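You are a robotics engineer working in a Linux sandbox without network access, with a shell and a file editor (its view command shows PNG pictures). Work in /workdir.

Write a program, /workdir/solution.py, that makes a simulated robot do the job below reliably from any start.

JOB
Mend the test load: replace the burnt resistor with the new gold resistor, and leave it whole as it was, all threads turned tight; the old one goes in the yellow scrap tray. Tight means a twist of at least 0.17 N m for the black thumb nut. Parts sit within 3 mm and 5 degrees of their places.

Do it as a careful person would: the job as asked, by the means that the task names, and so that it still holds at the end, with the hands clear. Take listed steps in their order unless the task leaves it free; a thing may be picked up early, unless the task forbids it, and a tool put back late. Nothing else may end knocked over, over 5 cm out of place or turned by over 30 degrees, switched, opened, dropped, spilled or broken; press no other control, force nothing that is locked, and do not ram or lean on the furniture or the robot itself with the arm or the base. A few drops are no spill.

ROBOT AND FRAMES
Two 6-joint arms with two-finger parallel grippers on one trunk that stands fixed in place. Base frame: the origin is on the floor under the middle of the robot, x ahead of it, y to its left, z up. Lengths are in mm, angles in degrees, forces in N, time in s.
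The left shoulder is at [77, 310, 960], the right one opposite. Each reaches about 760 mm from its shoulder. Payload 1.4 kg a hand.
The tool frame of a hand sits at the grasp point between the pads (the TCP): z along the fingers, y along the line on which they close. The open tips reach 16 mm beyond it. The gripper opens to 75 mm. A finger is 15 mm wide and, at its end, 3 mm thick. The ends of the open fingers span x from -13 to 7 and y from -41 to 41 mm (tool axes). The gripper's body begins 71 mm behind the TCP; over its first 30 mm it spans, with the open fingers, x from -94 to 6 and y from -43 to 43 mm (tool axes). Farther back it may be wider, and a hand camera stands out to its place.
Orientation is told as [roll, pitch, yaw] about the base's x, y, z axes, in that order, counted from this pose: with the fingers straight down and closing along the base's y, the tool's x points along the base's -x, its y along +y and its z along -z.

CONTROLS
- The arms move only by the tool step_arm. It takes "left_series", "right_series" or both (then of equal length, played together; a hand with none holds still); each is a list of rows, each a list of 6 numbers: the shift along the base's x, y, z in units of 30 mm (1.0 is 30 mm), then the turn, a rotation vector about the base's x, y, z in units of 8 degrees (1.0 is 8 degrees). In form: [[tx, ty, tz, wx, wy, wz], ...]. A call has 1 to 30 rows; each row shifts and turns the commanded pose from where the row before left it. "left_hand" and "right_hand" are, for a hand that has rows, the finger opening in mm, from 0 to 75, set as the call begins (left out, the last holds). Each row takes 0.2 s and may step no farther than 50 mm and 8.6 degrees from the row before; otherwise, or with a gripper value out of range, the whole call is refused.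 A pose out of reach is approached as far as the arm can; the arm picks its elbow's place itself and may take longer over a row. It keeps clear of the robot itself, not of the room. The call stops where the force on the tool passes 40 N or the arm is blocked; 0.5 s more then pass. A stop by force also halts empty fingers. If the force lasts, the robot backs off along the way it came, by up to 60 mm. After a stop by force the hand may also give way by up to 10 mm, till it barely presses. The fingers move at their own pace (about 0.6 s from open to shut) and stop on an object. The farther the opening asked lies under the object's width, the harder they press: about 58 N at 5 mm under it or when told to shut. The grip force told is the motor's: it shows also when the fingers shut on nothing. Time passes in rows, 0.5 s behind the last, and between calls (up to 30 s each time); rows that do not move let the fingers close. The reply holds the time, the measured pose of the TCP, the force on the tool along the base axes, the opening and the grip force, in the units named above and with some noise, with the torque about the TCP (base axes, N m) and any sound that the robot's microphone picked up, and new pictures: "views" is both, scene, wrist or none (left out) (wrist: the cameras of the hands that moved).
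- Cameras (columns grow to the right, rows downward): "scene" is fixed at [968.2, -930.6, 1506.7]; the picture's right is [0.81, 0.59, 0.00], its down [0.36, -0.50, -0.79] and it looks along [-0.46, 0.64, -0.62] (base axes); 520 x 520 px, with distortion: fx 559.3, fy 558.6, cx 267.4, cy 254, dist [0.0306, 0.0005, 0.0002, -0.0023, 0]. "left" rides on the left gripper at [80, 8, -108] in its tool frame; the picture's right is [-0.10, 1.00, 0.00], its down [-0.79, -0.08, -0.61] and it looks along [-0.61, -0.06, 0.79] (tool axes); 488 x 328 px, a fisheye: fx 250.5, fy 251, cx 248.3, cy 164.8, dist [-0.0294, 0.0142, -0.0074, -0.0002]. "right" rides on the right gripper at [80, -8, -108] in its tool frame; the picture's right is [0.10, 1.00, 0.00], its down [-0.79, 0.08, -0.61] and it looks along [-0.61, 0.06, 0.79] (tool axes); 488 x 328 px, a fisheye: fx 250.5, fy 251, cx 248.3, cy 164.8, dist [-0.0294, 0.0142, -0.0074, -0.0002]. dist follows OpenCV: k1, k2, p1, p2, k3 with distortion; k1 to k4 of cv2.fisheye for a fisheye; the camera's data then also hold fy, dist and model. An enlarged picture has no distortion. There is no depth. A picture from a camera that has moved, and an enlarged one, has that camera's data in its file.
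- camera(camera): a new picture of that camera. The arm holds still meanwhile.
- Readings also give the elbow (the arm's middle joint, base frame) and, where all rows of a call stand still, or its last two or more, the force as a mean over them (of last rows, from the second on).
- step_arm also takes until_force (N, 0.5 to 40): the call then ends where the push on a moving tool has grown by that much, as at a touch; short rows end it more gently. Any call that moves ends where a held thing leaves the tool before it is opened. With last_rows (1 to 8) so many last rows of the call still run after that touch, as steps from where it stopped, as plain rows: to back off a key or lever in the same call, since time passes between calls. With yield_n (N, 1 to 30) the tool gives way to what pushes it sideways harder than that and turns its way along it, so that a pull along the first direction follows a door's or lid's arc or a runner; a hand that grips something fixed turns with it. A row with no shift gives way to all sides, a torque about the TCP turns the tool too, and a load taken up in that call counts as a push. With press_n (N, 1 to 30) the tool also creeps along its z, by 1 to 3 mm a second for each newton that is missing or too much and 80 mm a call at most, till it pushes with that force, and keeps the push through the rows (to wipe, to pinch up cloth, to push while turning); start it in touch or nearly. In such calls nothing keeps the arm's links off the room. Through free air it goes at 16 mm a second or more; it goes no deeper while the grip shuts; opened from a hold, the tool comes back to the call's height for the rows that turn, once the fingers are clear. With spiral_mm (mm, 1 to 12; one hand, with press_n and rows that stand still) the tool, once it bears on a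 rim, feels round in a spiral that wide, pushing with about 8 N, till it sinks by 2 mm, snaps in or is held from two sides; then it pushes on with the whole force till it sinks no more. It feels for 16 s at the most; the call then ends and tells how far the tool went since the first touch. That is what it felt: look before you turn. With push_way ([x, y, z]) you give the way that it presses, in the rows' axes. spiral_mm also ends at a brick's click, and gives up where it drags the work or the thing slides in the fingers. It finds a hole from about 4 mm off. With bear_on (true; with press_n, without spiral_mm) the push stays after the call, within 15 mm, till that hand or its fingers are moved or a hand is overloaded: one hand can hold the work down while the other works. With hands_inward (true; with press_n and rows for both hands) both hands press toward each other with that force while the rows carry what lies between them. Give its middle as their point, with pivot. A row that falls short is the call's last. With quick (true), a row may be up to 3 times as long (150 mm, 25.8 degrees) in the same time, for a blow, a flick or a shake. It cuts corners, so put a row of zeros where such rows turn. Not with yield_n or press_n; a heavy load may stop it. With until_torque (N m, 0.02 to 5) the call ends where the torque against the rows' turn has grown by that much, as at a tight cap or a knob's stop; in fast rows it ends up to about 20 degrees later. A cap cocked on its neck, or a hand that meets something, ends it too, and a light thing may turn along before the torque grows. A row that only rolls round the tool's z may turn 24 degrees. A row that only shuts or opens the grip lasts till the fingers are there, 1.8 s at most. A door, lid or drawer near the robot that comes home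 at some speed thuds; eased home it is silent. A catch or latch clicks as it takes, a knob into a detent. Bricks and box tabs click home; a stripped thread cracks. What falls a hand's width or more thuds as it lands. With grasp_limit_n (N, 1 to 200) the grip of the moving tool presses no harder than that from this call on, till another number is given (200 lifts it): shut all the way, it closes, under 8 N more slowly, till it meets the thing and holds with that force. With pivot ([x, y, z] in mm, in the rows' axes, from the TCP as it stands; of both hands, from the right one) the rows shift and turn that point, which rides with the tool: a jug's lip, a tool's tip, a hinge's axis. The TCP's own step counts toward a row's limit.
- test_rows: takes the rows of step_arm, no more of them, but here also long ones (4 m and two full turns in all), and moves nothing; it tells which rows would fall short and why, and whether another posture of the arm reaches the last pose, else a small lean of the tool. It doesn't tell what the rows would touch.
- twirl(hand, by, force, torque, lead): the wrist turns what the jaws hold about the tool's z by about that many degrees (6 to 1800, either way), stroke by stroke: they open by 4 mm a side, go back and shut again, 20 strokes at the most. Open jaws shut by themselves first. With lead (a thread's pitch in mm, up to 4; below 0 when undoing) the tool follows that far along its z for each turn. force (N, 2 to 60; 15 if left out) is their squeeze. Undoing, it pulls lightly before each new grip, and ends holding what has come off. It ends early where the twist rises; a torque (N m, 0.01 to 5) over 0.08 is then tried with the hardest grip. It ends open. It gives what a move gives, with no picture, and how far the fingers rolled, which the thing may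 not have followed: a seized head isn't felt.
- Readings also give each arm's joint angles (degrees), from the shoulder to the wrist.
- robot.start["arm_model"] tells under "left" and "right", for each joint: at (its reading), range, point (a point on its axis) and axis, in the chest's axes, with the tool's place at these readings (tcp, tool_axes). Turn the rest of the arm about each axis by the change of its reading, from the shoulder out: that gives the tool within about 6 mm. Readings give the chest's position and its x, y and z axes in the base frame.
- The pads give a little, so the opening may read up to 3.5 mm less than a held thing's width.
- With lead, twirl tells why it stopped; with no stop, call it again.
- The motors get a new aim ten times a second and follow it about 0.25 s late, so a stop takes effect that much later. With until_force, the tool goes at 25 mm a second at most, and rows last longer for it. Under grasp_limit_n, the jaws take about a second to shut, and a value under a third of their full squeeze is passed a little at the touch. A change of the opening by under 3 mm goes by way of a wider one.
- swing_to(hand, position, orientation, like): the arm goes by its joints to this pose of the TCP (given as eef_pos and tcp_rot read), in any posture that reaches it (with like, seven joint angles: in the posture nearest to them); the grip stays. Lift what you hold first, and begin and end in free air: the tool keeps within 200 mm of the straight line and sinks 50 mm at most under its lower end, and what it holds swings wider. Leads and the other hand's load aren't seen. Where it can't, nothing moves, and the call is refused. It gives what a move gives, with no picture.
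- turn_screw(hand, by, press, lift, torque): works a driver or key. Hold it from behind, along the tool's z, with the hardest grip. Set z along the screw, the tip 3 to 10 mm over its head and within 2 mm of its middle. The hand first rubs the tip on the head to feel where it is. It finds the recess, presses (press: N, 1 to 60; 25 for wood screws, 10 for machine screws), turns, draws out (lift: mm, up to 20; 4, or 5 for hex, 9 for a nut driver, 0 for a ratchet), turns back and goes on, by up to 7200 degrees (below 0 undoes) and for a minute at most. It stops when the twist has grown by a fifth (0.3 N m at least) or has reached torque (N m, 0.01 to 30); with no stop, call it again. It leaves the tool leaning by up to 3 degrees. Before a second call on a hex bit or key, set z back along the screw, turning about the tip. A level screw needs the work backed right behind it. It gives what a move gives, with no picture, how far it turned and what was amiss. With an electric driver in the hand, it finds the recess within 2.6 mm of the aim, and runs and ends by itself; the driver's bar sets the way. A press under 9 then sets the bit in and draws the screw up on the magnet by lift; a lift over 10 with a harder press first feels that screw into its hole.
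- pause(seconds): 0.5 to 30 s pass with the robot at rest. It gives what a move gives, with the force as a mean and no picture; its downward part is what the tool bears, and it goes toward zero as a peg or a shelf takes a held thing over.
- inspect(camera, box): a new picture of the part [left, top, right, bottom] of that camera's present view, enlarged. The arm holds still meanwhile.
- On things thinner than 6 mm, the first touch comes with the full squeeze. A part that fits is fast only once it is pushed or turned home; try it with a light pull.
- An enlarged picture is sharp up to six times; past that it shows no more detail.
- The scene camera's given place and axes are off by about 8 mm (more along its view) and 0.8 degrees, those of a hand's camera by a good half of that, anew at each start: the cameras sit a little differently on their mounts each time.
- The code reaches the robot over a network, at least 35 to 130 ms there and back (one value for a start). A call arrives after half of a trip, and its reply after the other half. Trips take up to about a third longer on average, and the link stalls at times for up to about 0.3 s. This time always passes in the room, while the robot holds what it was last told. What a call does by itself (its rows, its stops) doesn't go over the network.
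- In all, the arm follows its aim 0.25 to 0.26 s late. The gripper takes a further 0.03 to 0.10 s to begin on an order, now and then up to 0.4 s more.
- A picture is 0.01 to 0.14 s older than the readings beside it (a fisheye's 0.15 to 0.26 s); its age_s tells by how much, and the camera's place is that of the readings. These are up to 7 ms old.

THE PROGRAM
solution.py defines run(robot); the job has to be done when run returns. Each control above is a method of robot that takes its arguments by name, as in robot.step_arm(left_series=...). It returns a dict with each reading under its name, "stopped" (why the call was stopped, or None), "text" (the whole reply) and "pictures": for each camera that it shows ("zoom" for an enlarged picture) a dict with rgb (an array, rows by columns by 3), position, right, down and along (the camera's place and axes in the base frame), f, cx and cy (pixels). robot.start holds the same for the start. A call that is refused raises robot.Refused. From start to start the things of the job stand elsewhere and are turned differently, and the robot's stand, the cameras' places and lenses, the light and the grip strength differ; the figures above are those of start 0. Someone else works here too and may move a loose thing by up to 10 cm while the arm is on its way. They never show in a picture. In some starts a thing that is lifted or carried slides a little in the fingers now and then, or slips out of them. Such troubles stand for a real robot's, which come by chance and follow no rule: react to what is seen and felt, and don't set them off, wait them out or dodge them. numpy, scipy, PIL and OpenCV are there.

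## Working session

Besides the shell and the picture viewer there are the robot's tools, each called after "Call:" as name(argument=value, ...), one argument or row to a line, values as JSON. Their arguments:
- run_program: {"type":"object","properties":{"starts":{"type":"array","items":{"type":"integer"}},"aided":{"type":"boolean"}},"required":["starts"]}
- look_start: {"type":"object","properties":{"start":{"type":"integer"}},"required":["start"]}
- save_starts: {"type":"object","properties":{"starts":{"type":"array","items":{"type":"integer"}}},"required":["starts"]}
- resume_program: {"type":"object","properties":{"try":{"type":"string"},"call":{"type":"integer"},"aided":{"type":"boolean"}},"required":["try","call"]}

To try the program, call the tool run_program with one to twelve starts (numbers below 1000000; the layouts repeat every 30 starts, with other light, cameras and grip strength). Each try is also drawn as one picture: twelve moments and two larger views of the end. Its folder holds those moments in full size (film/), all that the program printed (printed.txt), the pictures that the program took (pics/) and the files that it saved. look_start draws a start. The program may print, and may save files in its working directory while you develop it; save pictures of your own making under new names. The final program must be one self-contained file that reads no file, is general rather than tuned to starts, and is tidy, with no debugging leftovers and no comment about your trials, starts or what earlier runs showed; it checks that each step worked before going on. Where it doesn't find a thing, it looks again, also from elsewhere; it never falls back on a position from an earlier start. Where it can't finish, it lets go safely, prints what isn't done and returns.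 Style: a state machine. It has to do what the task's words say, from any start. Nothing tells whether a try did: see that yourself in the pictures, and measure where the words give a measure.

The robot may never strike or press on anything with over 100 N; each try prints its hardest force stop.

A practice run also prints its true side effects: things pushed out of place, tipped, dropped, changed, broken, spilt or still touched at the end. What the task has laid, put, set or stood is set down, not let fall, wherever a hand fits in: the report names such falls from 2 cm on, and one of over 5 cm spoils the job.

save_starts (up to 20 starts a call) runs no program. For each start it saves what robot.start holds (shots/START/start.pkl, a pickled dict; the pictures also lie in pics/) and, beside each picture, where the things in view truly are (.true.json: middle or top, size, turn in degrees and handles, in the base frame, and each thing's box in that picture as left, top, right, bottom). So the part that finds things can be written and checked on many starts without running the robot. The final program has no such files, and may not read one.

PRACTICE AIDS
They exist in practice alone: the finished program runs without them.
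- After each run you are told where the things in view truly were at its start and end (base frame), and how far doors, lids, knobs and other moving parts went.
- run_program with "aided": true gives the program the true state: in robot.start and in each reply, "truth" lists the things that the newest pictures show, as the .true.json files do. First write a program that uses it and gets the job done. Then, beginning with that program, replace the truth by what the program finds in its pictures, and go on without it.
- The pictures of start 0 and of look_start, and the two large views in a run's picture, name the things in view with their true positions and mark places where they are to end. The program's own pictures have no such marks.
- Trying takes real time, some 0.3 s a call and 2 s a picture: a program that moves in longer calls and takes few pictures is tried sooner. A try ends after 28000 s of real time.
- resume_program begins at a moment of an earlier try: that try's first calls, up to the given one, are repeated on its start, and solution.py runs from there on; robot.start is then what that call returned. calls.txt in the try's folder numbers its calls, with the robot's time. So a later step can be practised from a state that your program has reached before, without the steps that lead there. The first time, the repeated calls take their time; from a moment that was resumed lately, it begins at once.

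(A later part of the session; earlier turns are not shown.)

```bash
cd /workdir; mkdir -p tmp; python3 -c "
import pickle,cv2,numpy as np
for k in range(3):
  ims=[]
  for s in range(k*12,min(30,k*12+12)):
    st=pickle.load(open(f'shots/{s}/start.pkl','rb'))
    im=st['pictures']['scene']['rgb'][:,:,::-1].copy()
    cv2.putText(im,str(s),(5,25),0,0.9,(0,255,255),2)
    ims.append(im)
  while len(ims)%4: ims.append(ims[0]*0)
  cv2.imwrite(f'tmp/scenes{k}.jpg',np.vstack([np.hstack(ims[i:i+4]) for i in range(0,len(ims),4)]))
"
```

```text
(no output)
```

View /workdir/tmp/scenes0.jpg

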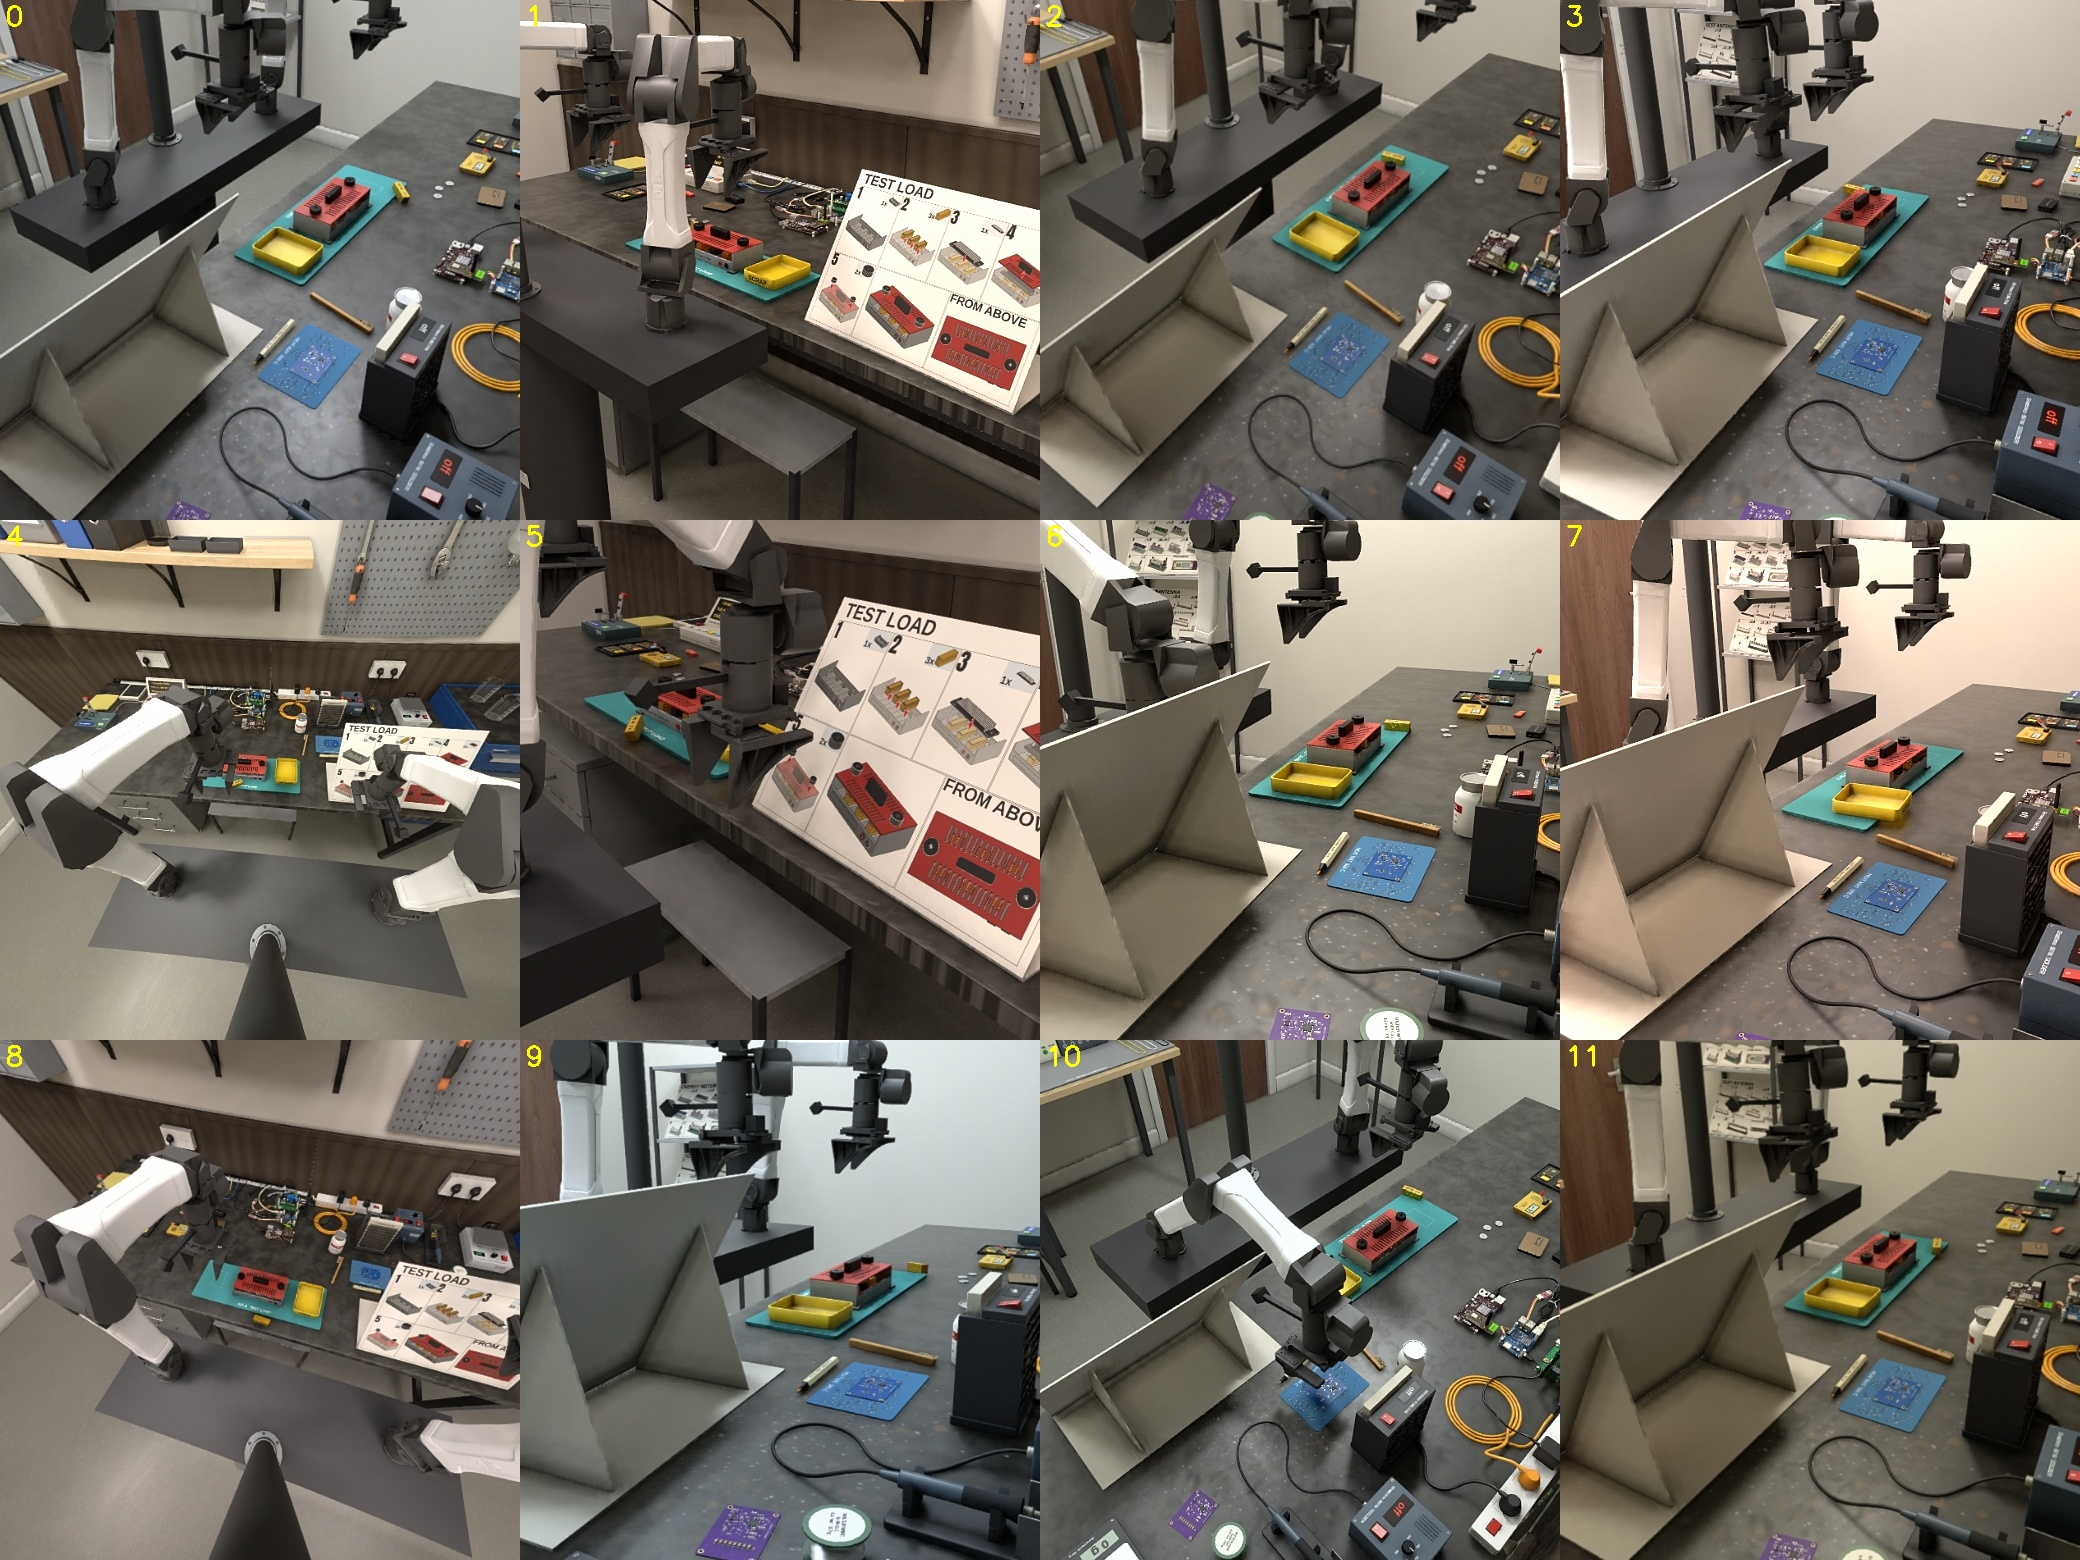

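View /workdir/tmp/scenes1.jpg

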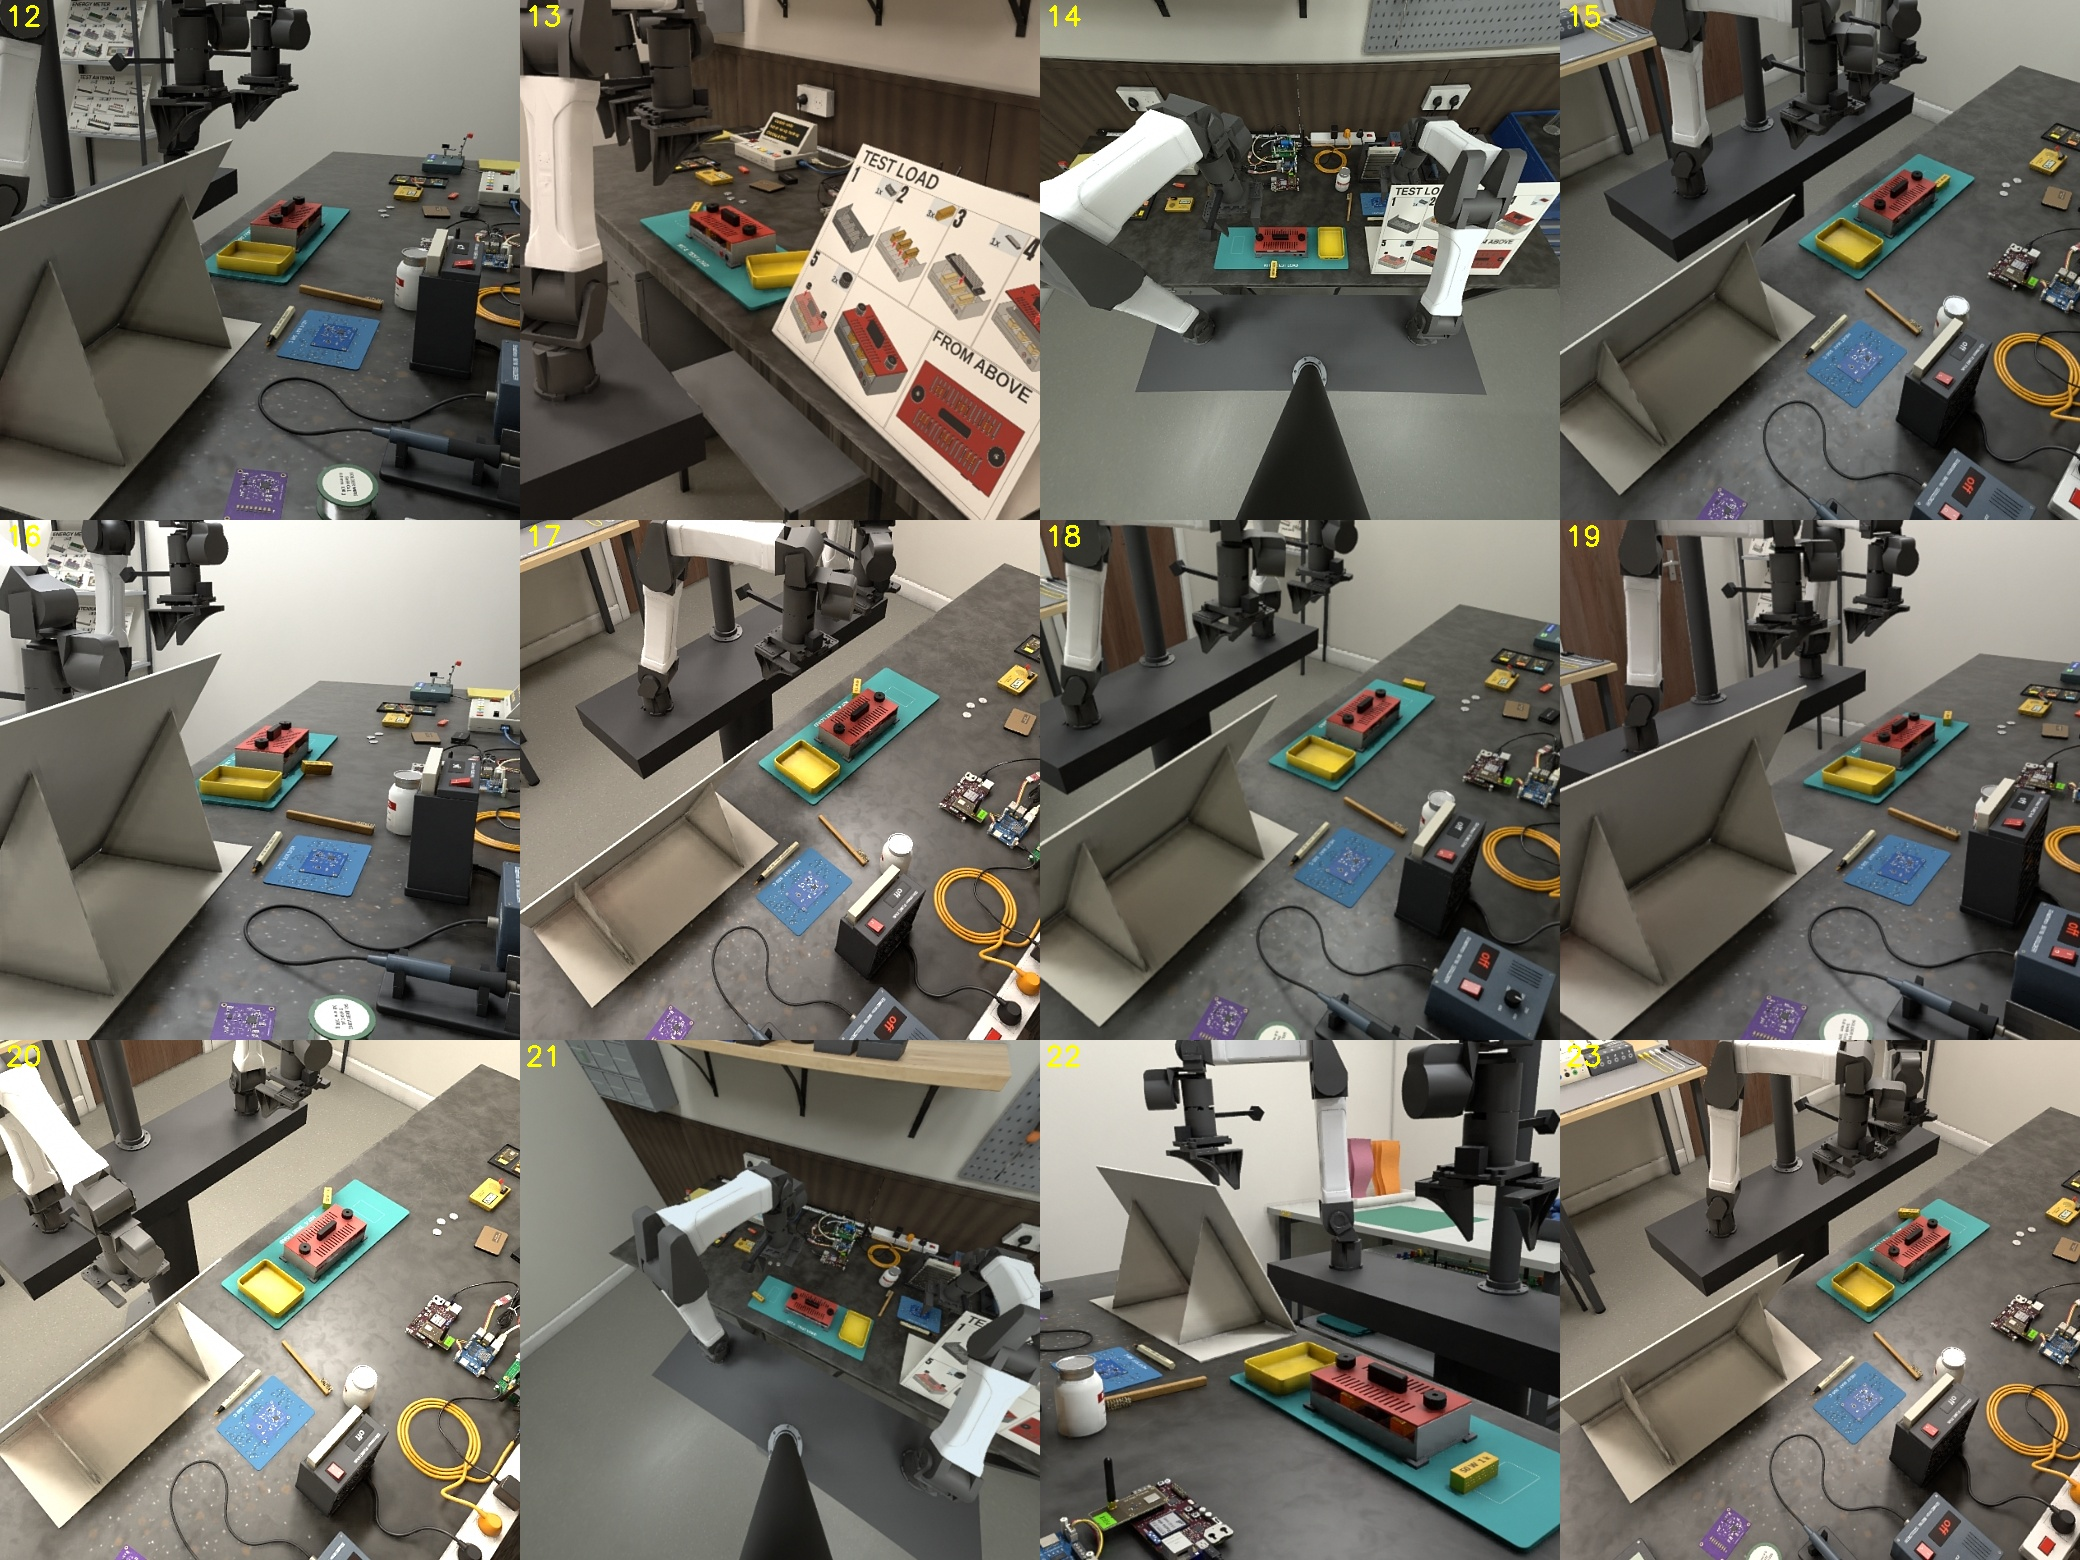

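```bash
cd /workdir; cat > solution.py <<'E'
import numpy as np
def run(robot):
    r=robot.inspect(camera='scene', box=[300,160,520,380])
    print(r['text'])
    r=robot.inspect(camera='scene', box=[325,190,435,300])
    r=robot.inspect(camera='scene', box=[410,200,520,310])
    r=robot.inspect(camera='scene', box=[290,260,420,390])
    r=robot.inspect(camera='scene', box=[100,190,300,320])
    for k,p in r['pictures'].items(): print(k,{a:(b if a!='rgb' else b.shape) for a,b in p.items()})
    r=robot.inspect(camera='right', box=[180,120,400,260])
    for k,p in r['pictures'].items(): print(k,{a:(b if a!='rgb' else b.shape) for a,b in p.items()})
    print(r.keys())
    print(dir(robot))
E
```

```text
(no output)
```

Call:
run_program(
  starts=[1],
  aided=true,
)

```text
start 1: the program ran to its end; ended at 1 s after 6 calls; force stops 0; side effects: none; picture: runs/003_start1/film.png
truly, at the start (base frame, mm): black heat sink middle [410.0, -50.0, 844.0], turned -90.0 degrees; red vented cover middle [410.0, -50.0, 864.0], turned -90.0 degrees; gold resistor middle [410.0, -8.0, 826.0], turned -90.0 degrees; gold resistor middle [495.0, 137.0, 815.0], turned -34.0 degrees; gold resistor middle [410.0, -92.0, 826.0], turned -90.0 degrees; black thumb nut middle [410.0, 22.0, 863.0], turned -90.0 degrees; black thumb nut middle [410.0, -122.0, 863.0], turned -90.0 degrees; burnt resistor middle [410.0, -50.0, 826.0], turned -90.0 degrees; scrap tray top [410.0, -225.0, 812.0], turned -90.0 degrees; yellow scrap tray middle [410.0, -225.0, 821.0], turned -90.0 degrees; test load case middle [410.0, -50.0, 835.0], turned -90.0 degrees; teal kit board middle [400.0, -50.0, 806.0], turned -90.0 degrees; coin cell marked B middle [553.0, 214.0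, 802.0], turned 30.0 degrees; coin cell marked A middle [565.0, 250.0, 802.0], turned 30.0 degrees; coin cell tester middle [590.0, 370.0, 811.0], turned -90.0 degrees; coin cell marked C middle [565.0, 178.0, 802.0], turned 30.0 degrees
truly, at the end (base frame, mm): black heat sink middle [410.0, -50.0, 844.0], turned -90.0 degrees; red vented cover middle [410.0, -50.0, 864.0], turned -90.0 degrees; gold resistor middle [410.0, -8.0, 826.0], turned -90.0 degrees; gold resistor middle [495.0, 137.0, 815.0], turned -34.0 degrees; gold resistor middle [410.0, -92.0, 826.0], turned -90.0 degrees; black thumb nut middle [410.0, 22.0, 863.0], turned -90.0 degrees; black thumb nut middle [410.0, -122.0, 863.0], turned -90.0 degrees; burnt resistor middle [410.0, -50.0, 826.0], turned -90.0 degrees; scrap tray top [410.0, -225.0, 812.0], turned -90.0 degrees; yellow scrap tray middle [410.0, -225.0, 821.0], turned -90.0 degrees; test load case middle [410.0, -50.0, 835.0], turned -90.0 degrees; teal kit board middle [400.0, -50.0, 806.0], turned -90.0 degrees; coin cell marked B middle [553.0, 214.0, 802.0], turned 30.0 degrees; coin cell marked A middle [565.0, 250.0, 802.0], turned 30.0 degrees; coin cell tester middle [590.0, 370.0, 811.0], turned -90.0 degrees; coin cell marked C middle [565.0, 178.0, 802.0], turned 30.0 degrees
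2.36 times; it has an f, cx and cy of its own
zoom {'position': array([ -560.5, -1126.5,  1383.5]), 'right': array([ 0.6698, -0.7426,  0.    ]), 'down': array([-0.2689, -0.2426, -0.9321]), 'along': array([ 0.6922,  0.6243, -0.3622]), 'f': 1811.5, 'cx': 434.8, 'cy': 257.3, 'age_s': 0.085, 'rgb': (520, 520, 3)}
zoom {'position': array([ 202.2, -187.6, 1135. ]), 'right': array([-0.1036,  0.9946,  0.0052]), 'down': array([0.7876, 0.0789, 0.6111]), 'along': array([ 0.6074,  0.0675, -0.7915]), 'f': 466.9, 'cx': 138.1, 'cy': 183.2, 'age_s': 0.193, 'rgb': (488, 488, 3)}
dict_keys(['stopped', 'text', '1.86 times; it has an f, cx and cy of its own', 'truth', 'pictures'])
['Refused', '__class__', '__delattr__', '__dict__', '__dir__', '__doc__', '__eq__', '__firstlineno__', '__format__', '__ge__', '__getattr__', '__getattribute__', '__getstate__', '__gt__', '__hash__', '__init__', '__init_subclass__', '__le__', '__lt__', '__module__', '__ne__', '__new__', '__reduce__', '__reduce_ex__', '__repr__', '__setattr__', '__sizeof__', '__static_attributes__', '__str__', '__subclasshook__', '__weakref__', '_answer', '_n', 'start']
```

```bash
cd /workdir; ls -R runs/003_start1; cat runs/003_start1/calls.txt; python3 -c "
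import cv2,numpy as np,glob
fs=sorted(glob.glob('runs/003_start1/pics/*zoom*.png'));print(fs)
ims=[cv2.resize(cv2.imread(f),(640,640)) for f in fs]
cv2.imwrite('tmp/a.jpg',np.vstack([np.hstack(ims[:3]),np.hstack(ims[3:6])]))
"
```

```text
runs/003_start1:
calls.txt
film
film.png
pics
printed.txt
solution.py

runs/003_start1/film:
00_0s.png
01_0s.png
02_0s.png
03_0s.png
04_0s.png
05_0s.png
06_1s.png
07_1s.png
08_1s.png
09_1s.png
10_1s.png
11_1s.png

runs/003_start1/pics:
000_left.json
000_left.png
000_right.json
000_right.png
000_scene.json
000_scene.png
001_zoom.json
001_zoom.png
002_zoom.json
002_zoom.png
003_zoom.json
003_zoom.png
004_zoom.json
004_zoom.png
005_zoom.json
005_zoom.png
006_zoom.json
006_zoom.png
1 0.1 s inspect
2 0.2 s inspect
3 0.3 s inspect
4 0.5 s inspect
5 0.6 s inspect
6 0.8 s inspect
['runs/003_start1/pics/001_zoom.png', 'runs/003_start1/pics/002_zoom.png', 'runs/003_start1/pics/003_zoom.png', 'runs/003_start1/pics/004_zoom.png', 'runs/003_start1/pics/005_zoom.png', 'runs/003_start1/pics/006_zoom.png']
```

View /workdir/tmp/a.jpg

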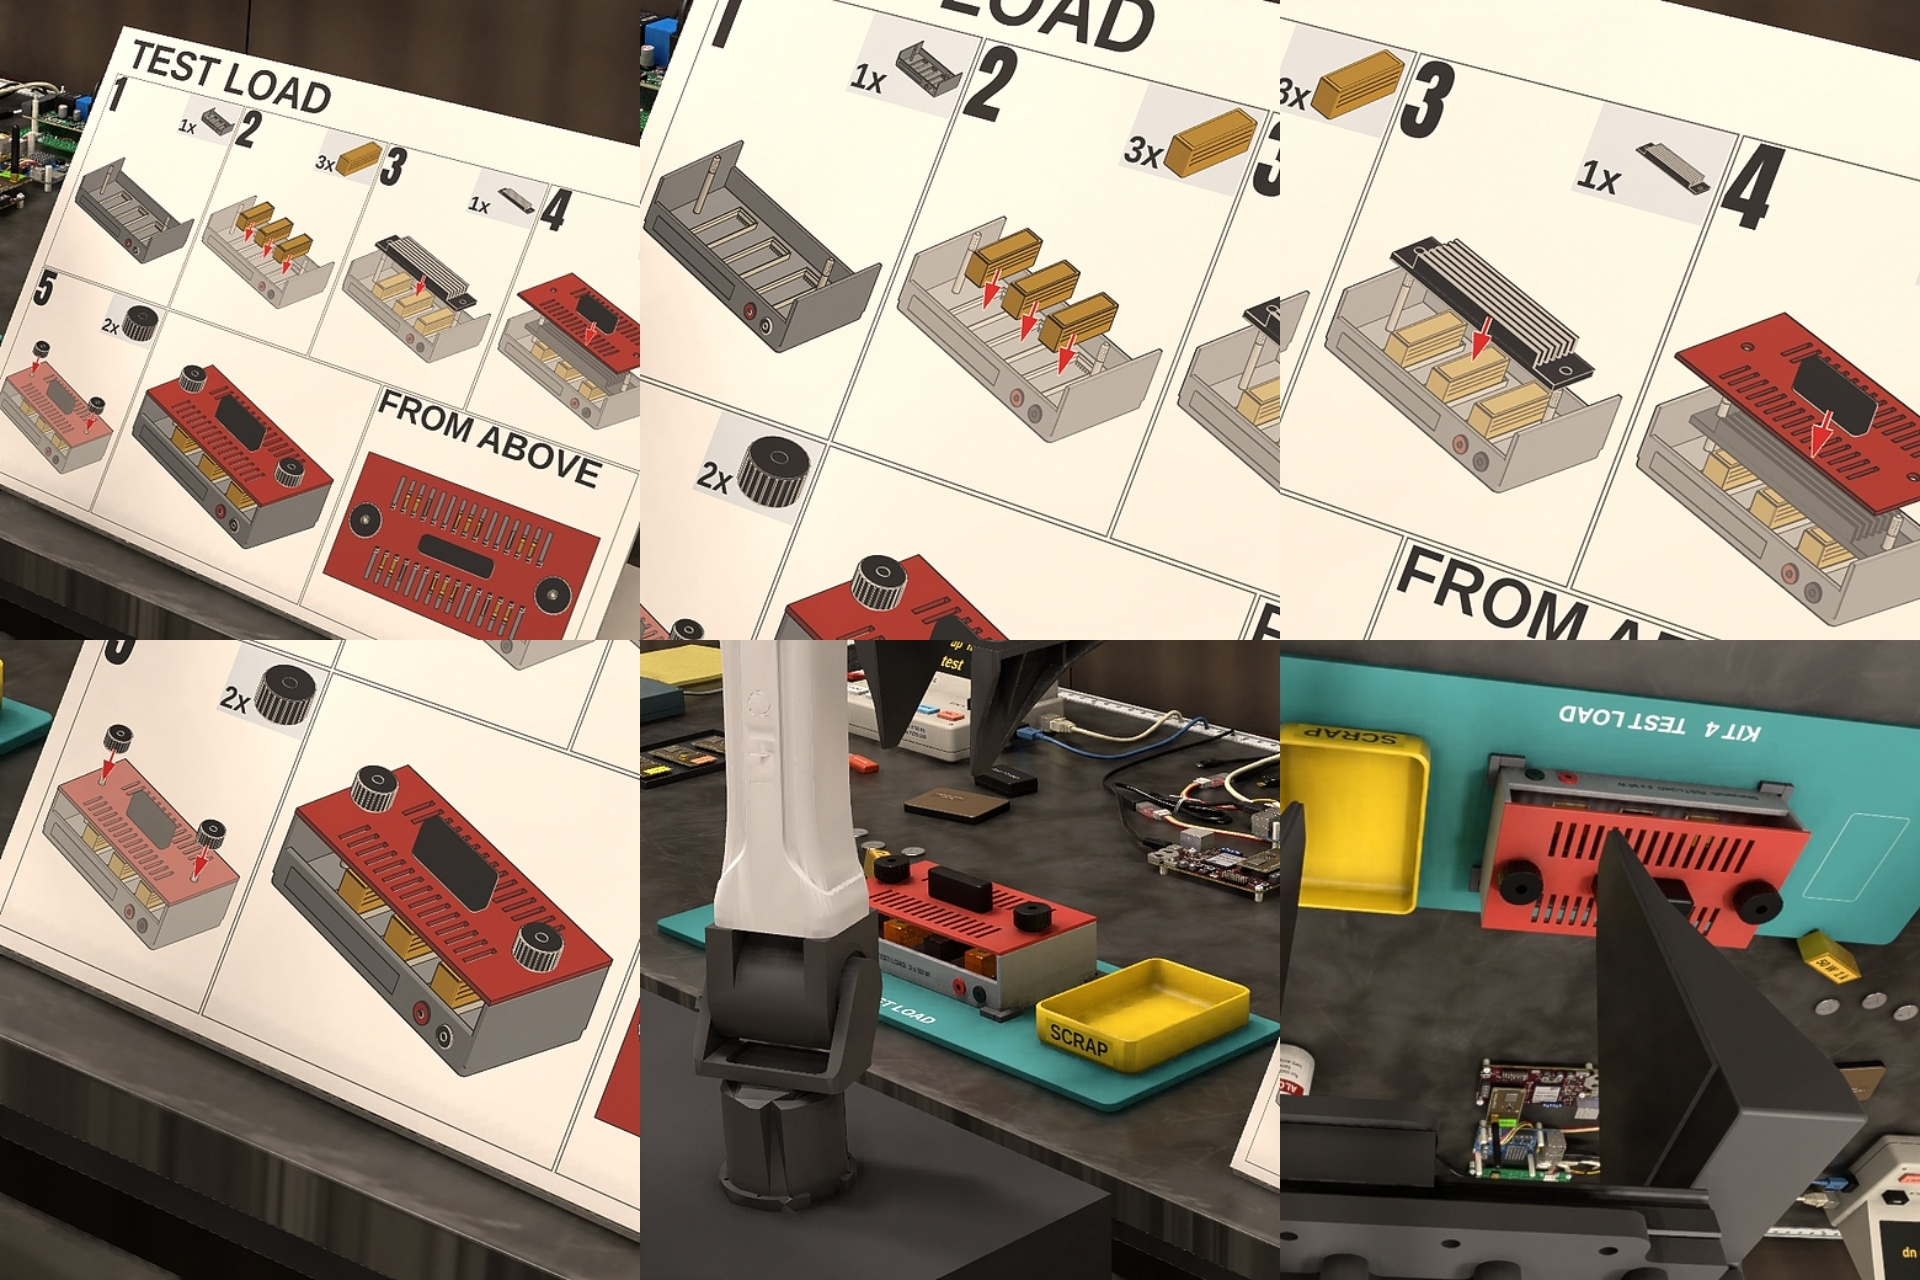

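```bash
cd /workdir
mkdir -p dev; cat > dev/xlib.py <<'E'
import numpy as np, pickle, time
from scipy.spatial.transform import Rotation as Rot
R0=np.diag([-1.,1,-1])
def rot(v): return Rot.from_rotvec(np.asarray(v,float),degrees=True).as_matrix()
def rvec(R): return Rot.from_matrix(R).as_rotvec(degrees=True)
def rpy(a): return Rot.from_euler('xyz',a,degrees=True).as_matrix()@R0
def tool(yaw,lean): return rot([0,0,yaw])@rot([0,-lean,0])@R0
LOG=[]
class Arm:
    def __init__(s,robot,side):
        s.robot=robot; s.side=side; s.read(robot.start); s.n=0
    def read(s,r):
        k=s.side; s.r=r
        s.p=np.array(r[k+'_eef_pos']); s.R=rpy(r[k+'_tcp_rot']); s.w=r[k+'_width']; s.f=np.array(r[k+'_wrist_force']); s.m=np.array(r[k+'_moment']); s.q=np.array(r[k+'_joint angles']); s.g=r[k+'_grip_force']
    def call(s,name,**kw):
        r=getattr(s.robot,name)(**kw)
        LOG.append((name,kw,{k:(v if k!='pictures' else {c:{a:b for a,b in p.items() if a!='rgb'} for c,p in v.items()}) for k,v in r.items()}))
        if s.side+'_eef_pos' in r: s.read(r)
        return r
    def rows(s,rows,hand=None,**kw):
        kw[s.side+'_series']=[list(map(float,np.r_[np.array(r[:3])/30,np.array(r[3:])/8])) for r in rows]
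        if hand is not None: kw[s.side+'_hand']=hand
        return s.call('step_arm',**kw)
    def rel(s,d,w=(0,0,0),step=30,turn=7,still=0,**kw):
        d=np.array(d,float); w=np.array(w,float)
        n=int(max(1,np.ceil(np.linalg.norm(d)/step),np.ceil(np.linalg.norm(w)/turn)))
        return s.rows([np.r_[d,w]/n]*n+[np.zeros(6)]*still,**kw)
    def go(s,p,R,**kw):
        return s.rel(np.array(p)-s.p,rvec(R@s.R.T),**kw)
    def show(s,tag=''):
        r=s.r; k=s.side
        print(tag,'t',r.get('clock'),'p',s.p,'rot',r.get(k+'_tcp_rot'),'F',s.f,'M',s.m,'w',s.w,'g',s.g,'q',s.q,'STOP '+str(r['stopped']) if r['stopped'] else '')
    def zoom(s,box): return s.call('inspect',camera=s.side,box=[int(b) for b in box])
    def cam(s): return s.call('camera',camera=s.side)
def save(): pickle.dump(LOG,open('log.pkl','wb'))
E
cat > dev/mk.sh <<'E'
#!/bin/bash
cd /workdir; cat "$@" > solution.py
E
chmod +x dev/mk.sh
cat > dev/e1.py <<'E'
def run(robot):
    import os
    print(os.getcwd(), os.listdir('.'))
    a=Arm(robot,'left'); a.show()
    for i in range(2):
        a.rows([np.zeros(6)]*2); a.show('zero')
    print(a.r['text'])
    P=np.array([420,60,960.]); R=tool(-30,15)
    a.go(P,R); a.show('go'); print(a.r['text'])
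    a.rows([np.zeros(6)]*3); a.show('zero')
    for i in range(4):
        a.go(P,R); a.show('fix'); print('   err',np.round(a.p-P,2),np.round(rvec(a.R@R.T),2))
    a.cam(); a.zoom([124,44,364,284])
    for d in ([1,0,0],[0,1,0],[0,0,1],[-1,0,0],[0,-1,0],[0,0,-1]):
        for i in range(5):
            p=a.p.copy(); a.rel(np.array(d)*1.5); print(d,np.round(a.p-p,2),a.f,a.m)
    for w in (40,20,0):
        a.rows([np.zeros(6)]*3,hand=w); a.show(f'w{w}'); a.cam(); a.zoom([168,80,328,240])
    save()
E
dev/mk.sh dev/xlib.py dev/e1.py
```

```text
(no output)
```

Call:
run_program(
  starts=[0],
  aided=true,
)

```text
start 0: the program ran to its end; ended at 39 s after 49 calls; force stops 0; side effects: none; picture: runs/004_start0/film.png
truly, at the start (base frame, mm): black heat sink middle [460.0, 0.0, 844.0], turned -90.0 degrees; red vented cover middle [460.0, 0.0, 864.0], turned -90.0 degrees; gold resistor middle [460.0, 42.0, 826.0], turned -90.0 degrees; gold resistor middle [545.0, 171.0, 816.0], turned -128.0 degrees; gold resistor middle [460.0, -42.0, 826.0], turned -90.0 degrees; black thumb nut middle [460.0, 72.0, 863.0], turned -90.0 degrees; black thumb nut middle [460.0, -72.0, 863.0], turned -90.0 degrees; burnt resistor middle [460.0, 0.0, 826.0], turned -90.0 degrees; scrap tray top [460.0, -175.0, 812.0], turned -90.0 degrees; yellow scrap tray middle [460.0, -175.0, 821.0], turned -90.0 degrees; test load case middle [460.0, 0.0, 835.0], turned -90.0 degrees; teal kit board middle [450.0, 0.0, 806.0], turned -90.0 degrees; tester contact arm middle [650.0, 444.0, 834.0], turned to -40.0 degrees (shut -40.0, open 0.0); coin cell tester middle [640.0, 420.0, 811.0], turned -90.0 degrees; coin cell marked A middle [615.0, 300.0, 802.0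], turned 30.0 degrees; coin cell marked B middle [603.0, 264.0, 802.0], turned 30.0 degrees
truly, at the end (base frame, mm): black heat sink middle [460.0, 0.0, 844.0], turned -90.0 degrees; red vented cover middle [460.0, 0.0, 864.0], turned -90.0 degrees; gold resistor middle [460.0, 42.0, 826.0], turned -90.0 degrees; gold resistor middle [545.0, 171.0, 816.0], turned -128.0 degrees; gold resistor middle [460.0, -42.0, 826.0], turned -90.0 degrees; black thumb nut middle [460.0, 72.0, 863.0], turned -90.0 degrees; black thumb nut middle [460.0, -72.0, 863.0], turned -90.0 degrees; burnt resistor middle [460.0, 0.0, 826.0], turned -90.0 degrees; scrap tray top [460.0, -175.0, 812.0], turned -90.0 degrees; test load case middle [460.0, 0.0, 835.0], turned -90.0 degrees; teal kit board middle [450.0, 0.0, 806.0], turned -90.0 degrees; yellow scrap tray middle [460.0, -175.0, 821.0], turned -90.0 degrees; coin cell marked C middle [615.0, 228.0, 802.0], turned 30.0 degrees; coin cell marked B middle [603.0, 264.0, 802.0], turned 30.0 degrees; BTN1 button middle [730.0, 17.0, 813.0], slid to -0.0 (shut 0.0, open 1.0); BTN0 button middle [730.0, 5.0, 813.0], slid to -0.0 (shut 0.0, open 1.0)
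truly, parts that move: tester contact arm turns from -40 (shut) to 0 (open) degrees: -40 at the start, -40 to -40 on the way, -40 at the end; BTN1 button slides from 0 (shut) to 1 (open) mm: -0 at the start, -0 to -0 on the way, -0 at the end; BTN0 button slides from 0 (shut) to 1 (open) mm: -0 at the start, -0 to -0 on the way, -0 at the end
0, -15.0, -29.9] F [-2.   1.1 -2.6] M [-0.03 -0.04 -0.03] w 75.0 g 0.0 q [33.7 32.3  0.  66.6 66.1 91.   3.6] 
   err [-0.4  0.2  0.6] [-0.  -0.   0.1]
[1, 0, 0] [0.3 0.5 0.1] [ 5.7 -4.4  1.6] [ 0.04  0.03 -0.07]
[1, 0, 0] [1.5 0.1 1.4] [-5.5  2.5 -2.2] [ 0.03  0.   -0.01]
[1, 0, 0] [0.5 0.4 0.2] [-5.9  4.  -2.2] [-0.01 -0.01  0.04]
[1, 0, 0] [ 2.   0.2 -0.3] [-3.9  2.3 -2.3] [-0.02 -0.01  0.02]
[1, 0, 0] [ 2.1 -0.7  0.8] [-2.9  1.4 -1.6] [-0.02 -0.03 -0.03]
[0, 1, 0] [-0.1  1.9 -1. ] [ 1.8 -0.8  1.1] [-0.02 -0.01  0.02]
[0, 1, 0] [-0.3  1.7 -0.8] [ 4.5 -2.7  1.4] [-0.02  0.    0.06]
[0, 1, 0] [-0.8  2.3 -0.1] [ 3.1 -2.6  0.4] [ 0.01  0.01 -0.02]
[0, 1, 0] [0.  1.5 0.8] [ 5.4 -4.   2.2] [0.01 0.03 0.04]
[0, 1, 0] [-0.1  1.2 -0.5] [ 3.8 -2.9  1.3] [0.03 0.   0.02]
[0, 0, 1] [ 1.1 -0.5  1.7] [-3.9  2.2 -1.2] [-0.05 -0.04 -0.02]
[0, 0, 1] [0.1 0.  0.9] [ 0.2 -0.5 -1.5] [-0.02 -0.04  0.  ]
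[0, 0, 1] [-0.5  0.1  1.1] [ 0.3  0.  -1.9] [ 0.   -0.04 -0.01]
[0, 0, 1] [1.  0.3 2.4] [ 2.6 -3.2  0.8] [ 0.   -0.01  0.07]
[0, 0, 1] [-0.3  0.   0.7] [-1.5 -0.2 -2.5] [-0.02 -0.07  0.  ]
[-1, 0, 0] [-0.9 -0.6  0.3] [ 3.6 -2.6  0.8] [ 0.   -0.03  0.02]
[-1, 0, 0] [-0.7 -0.6  0.8] [ 3.6 -2.3  0.4] [-0.04  0.02 -0.03]
[-1, 0, 0] [-2.   0.9 -0.5] [ 3.1 -1.8  0.8] [-0.03 -0.02 -0.01]
[-1, 0, 0] [-1.8  0.3  0.5] [ 6.3 -2.3  2.8] [ 0.03  0.01 -0.02]
[-1, 0, 0] [-3.4  1.   0.2] [ 6.  -2.4  2.8] [ 0.01  0.05 -0.05]
[0, -1, 0] [-0.3 -1.1  0. ] [-1.4  1.5 -1.6] [ 0.04 -0.02 -0.01]
[0, -1, 0] [ 0.8 -2.3  1.6] [-1.1  0.9  0. ] [-0.03 -0.01  0.02]
[0, -1, 0] [ 0.2 -1.6 -0.2] [-3.1  2.6 -2. ] [-0.01  0.04 -0.05]
[0, -1, 0] [ 0.2 -2.7 -0.5] [-3.8  2.6 -2.3] [ 0.01 -0.02 -0.03]
[0, -1, 0] [ 0.2 -1.8  0.4] [-2.5  3.1 -1.4] [ 0.   -0.02 -0.04]
[0, 0, -1] [ 0.2  0.1 -0.6] [0.1 0.  0.7] [-0.02  0.01  0.02]
[0, 0, -1] [-0.7  0.9 -2.1] [-1.4  1.4  1.1] [ 0.02  0.07 -0.03]
[0, 0, -1] [ 0.5 -0.1 -1.1] [ 0.1 -0.2  1. ] [ 0.02  0.06 -0.04]
[0, 0, -1] [-0.2 -0.3 -1.6] [1.2 0.2 1.9] [ 0.02  0.04 -0.04]
[0, 0, -1] [-0.1  0.9 -2.6] [ 1.1 -1.3  1.1] [0.01 0.03 0.  ]
w40 t 36.0 p [417.9  61.6 962.8] rot [0.2, -15.0, -29.7] F [-2.4  2.2 -0.8] M [-0.03  0.07 -0.03] w 39.9 g 0.2 q [33.7 31.9  0.  66.9 66.4 91.2  3.9] 
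w20 t 37.6 p [418.7  61.8 962.4] rot [0.1, -14.9, -29.6] F [-2.9  1.8 -1.5] M [0.04 0.01 0.03] w 20.0 g 0.1 q [33.7 32.   0.  66.7 66.4 91.2  3.9] 
w0 t 39.2 p [417.9  62.4 961.1] rot [0.1, -15.0, -29.6] F [ 3.5 -3.5  0.5] M [0.01 0.   0.  ] w 0.0 g 44.5 q [33.6 31.7  0.  67.6 65.8 91.1  3.9]
```

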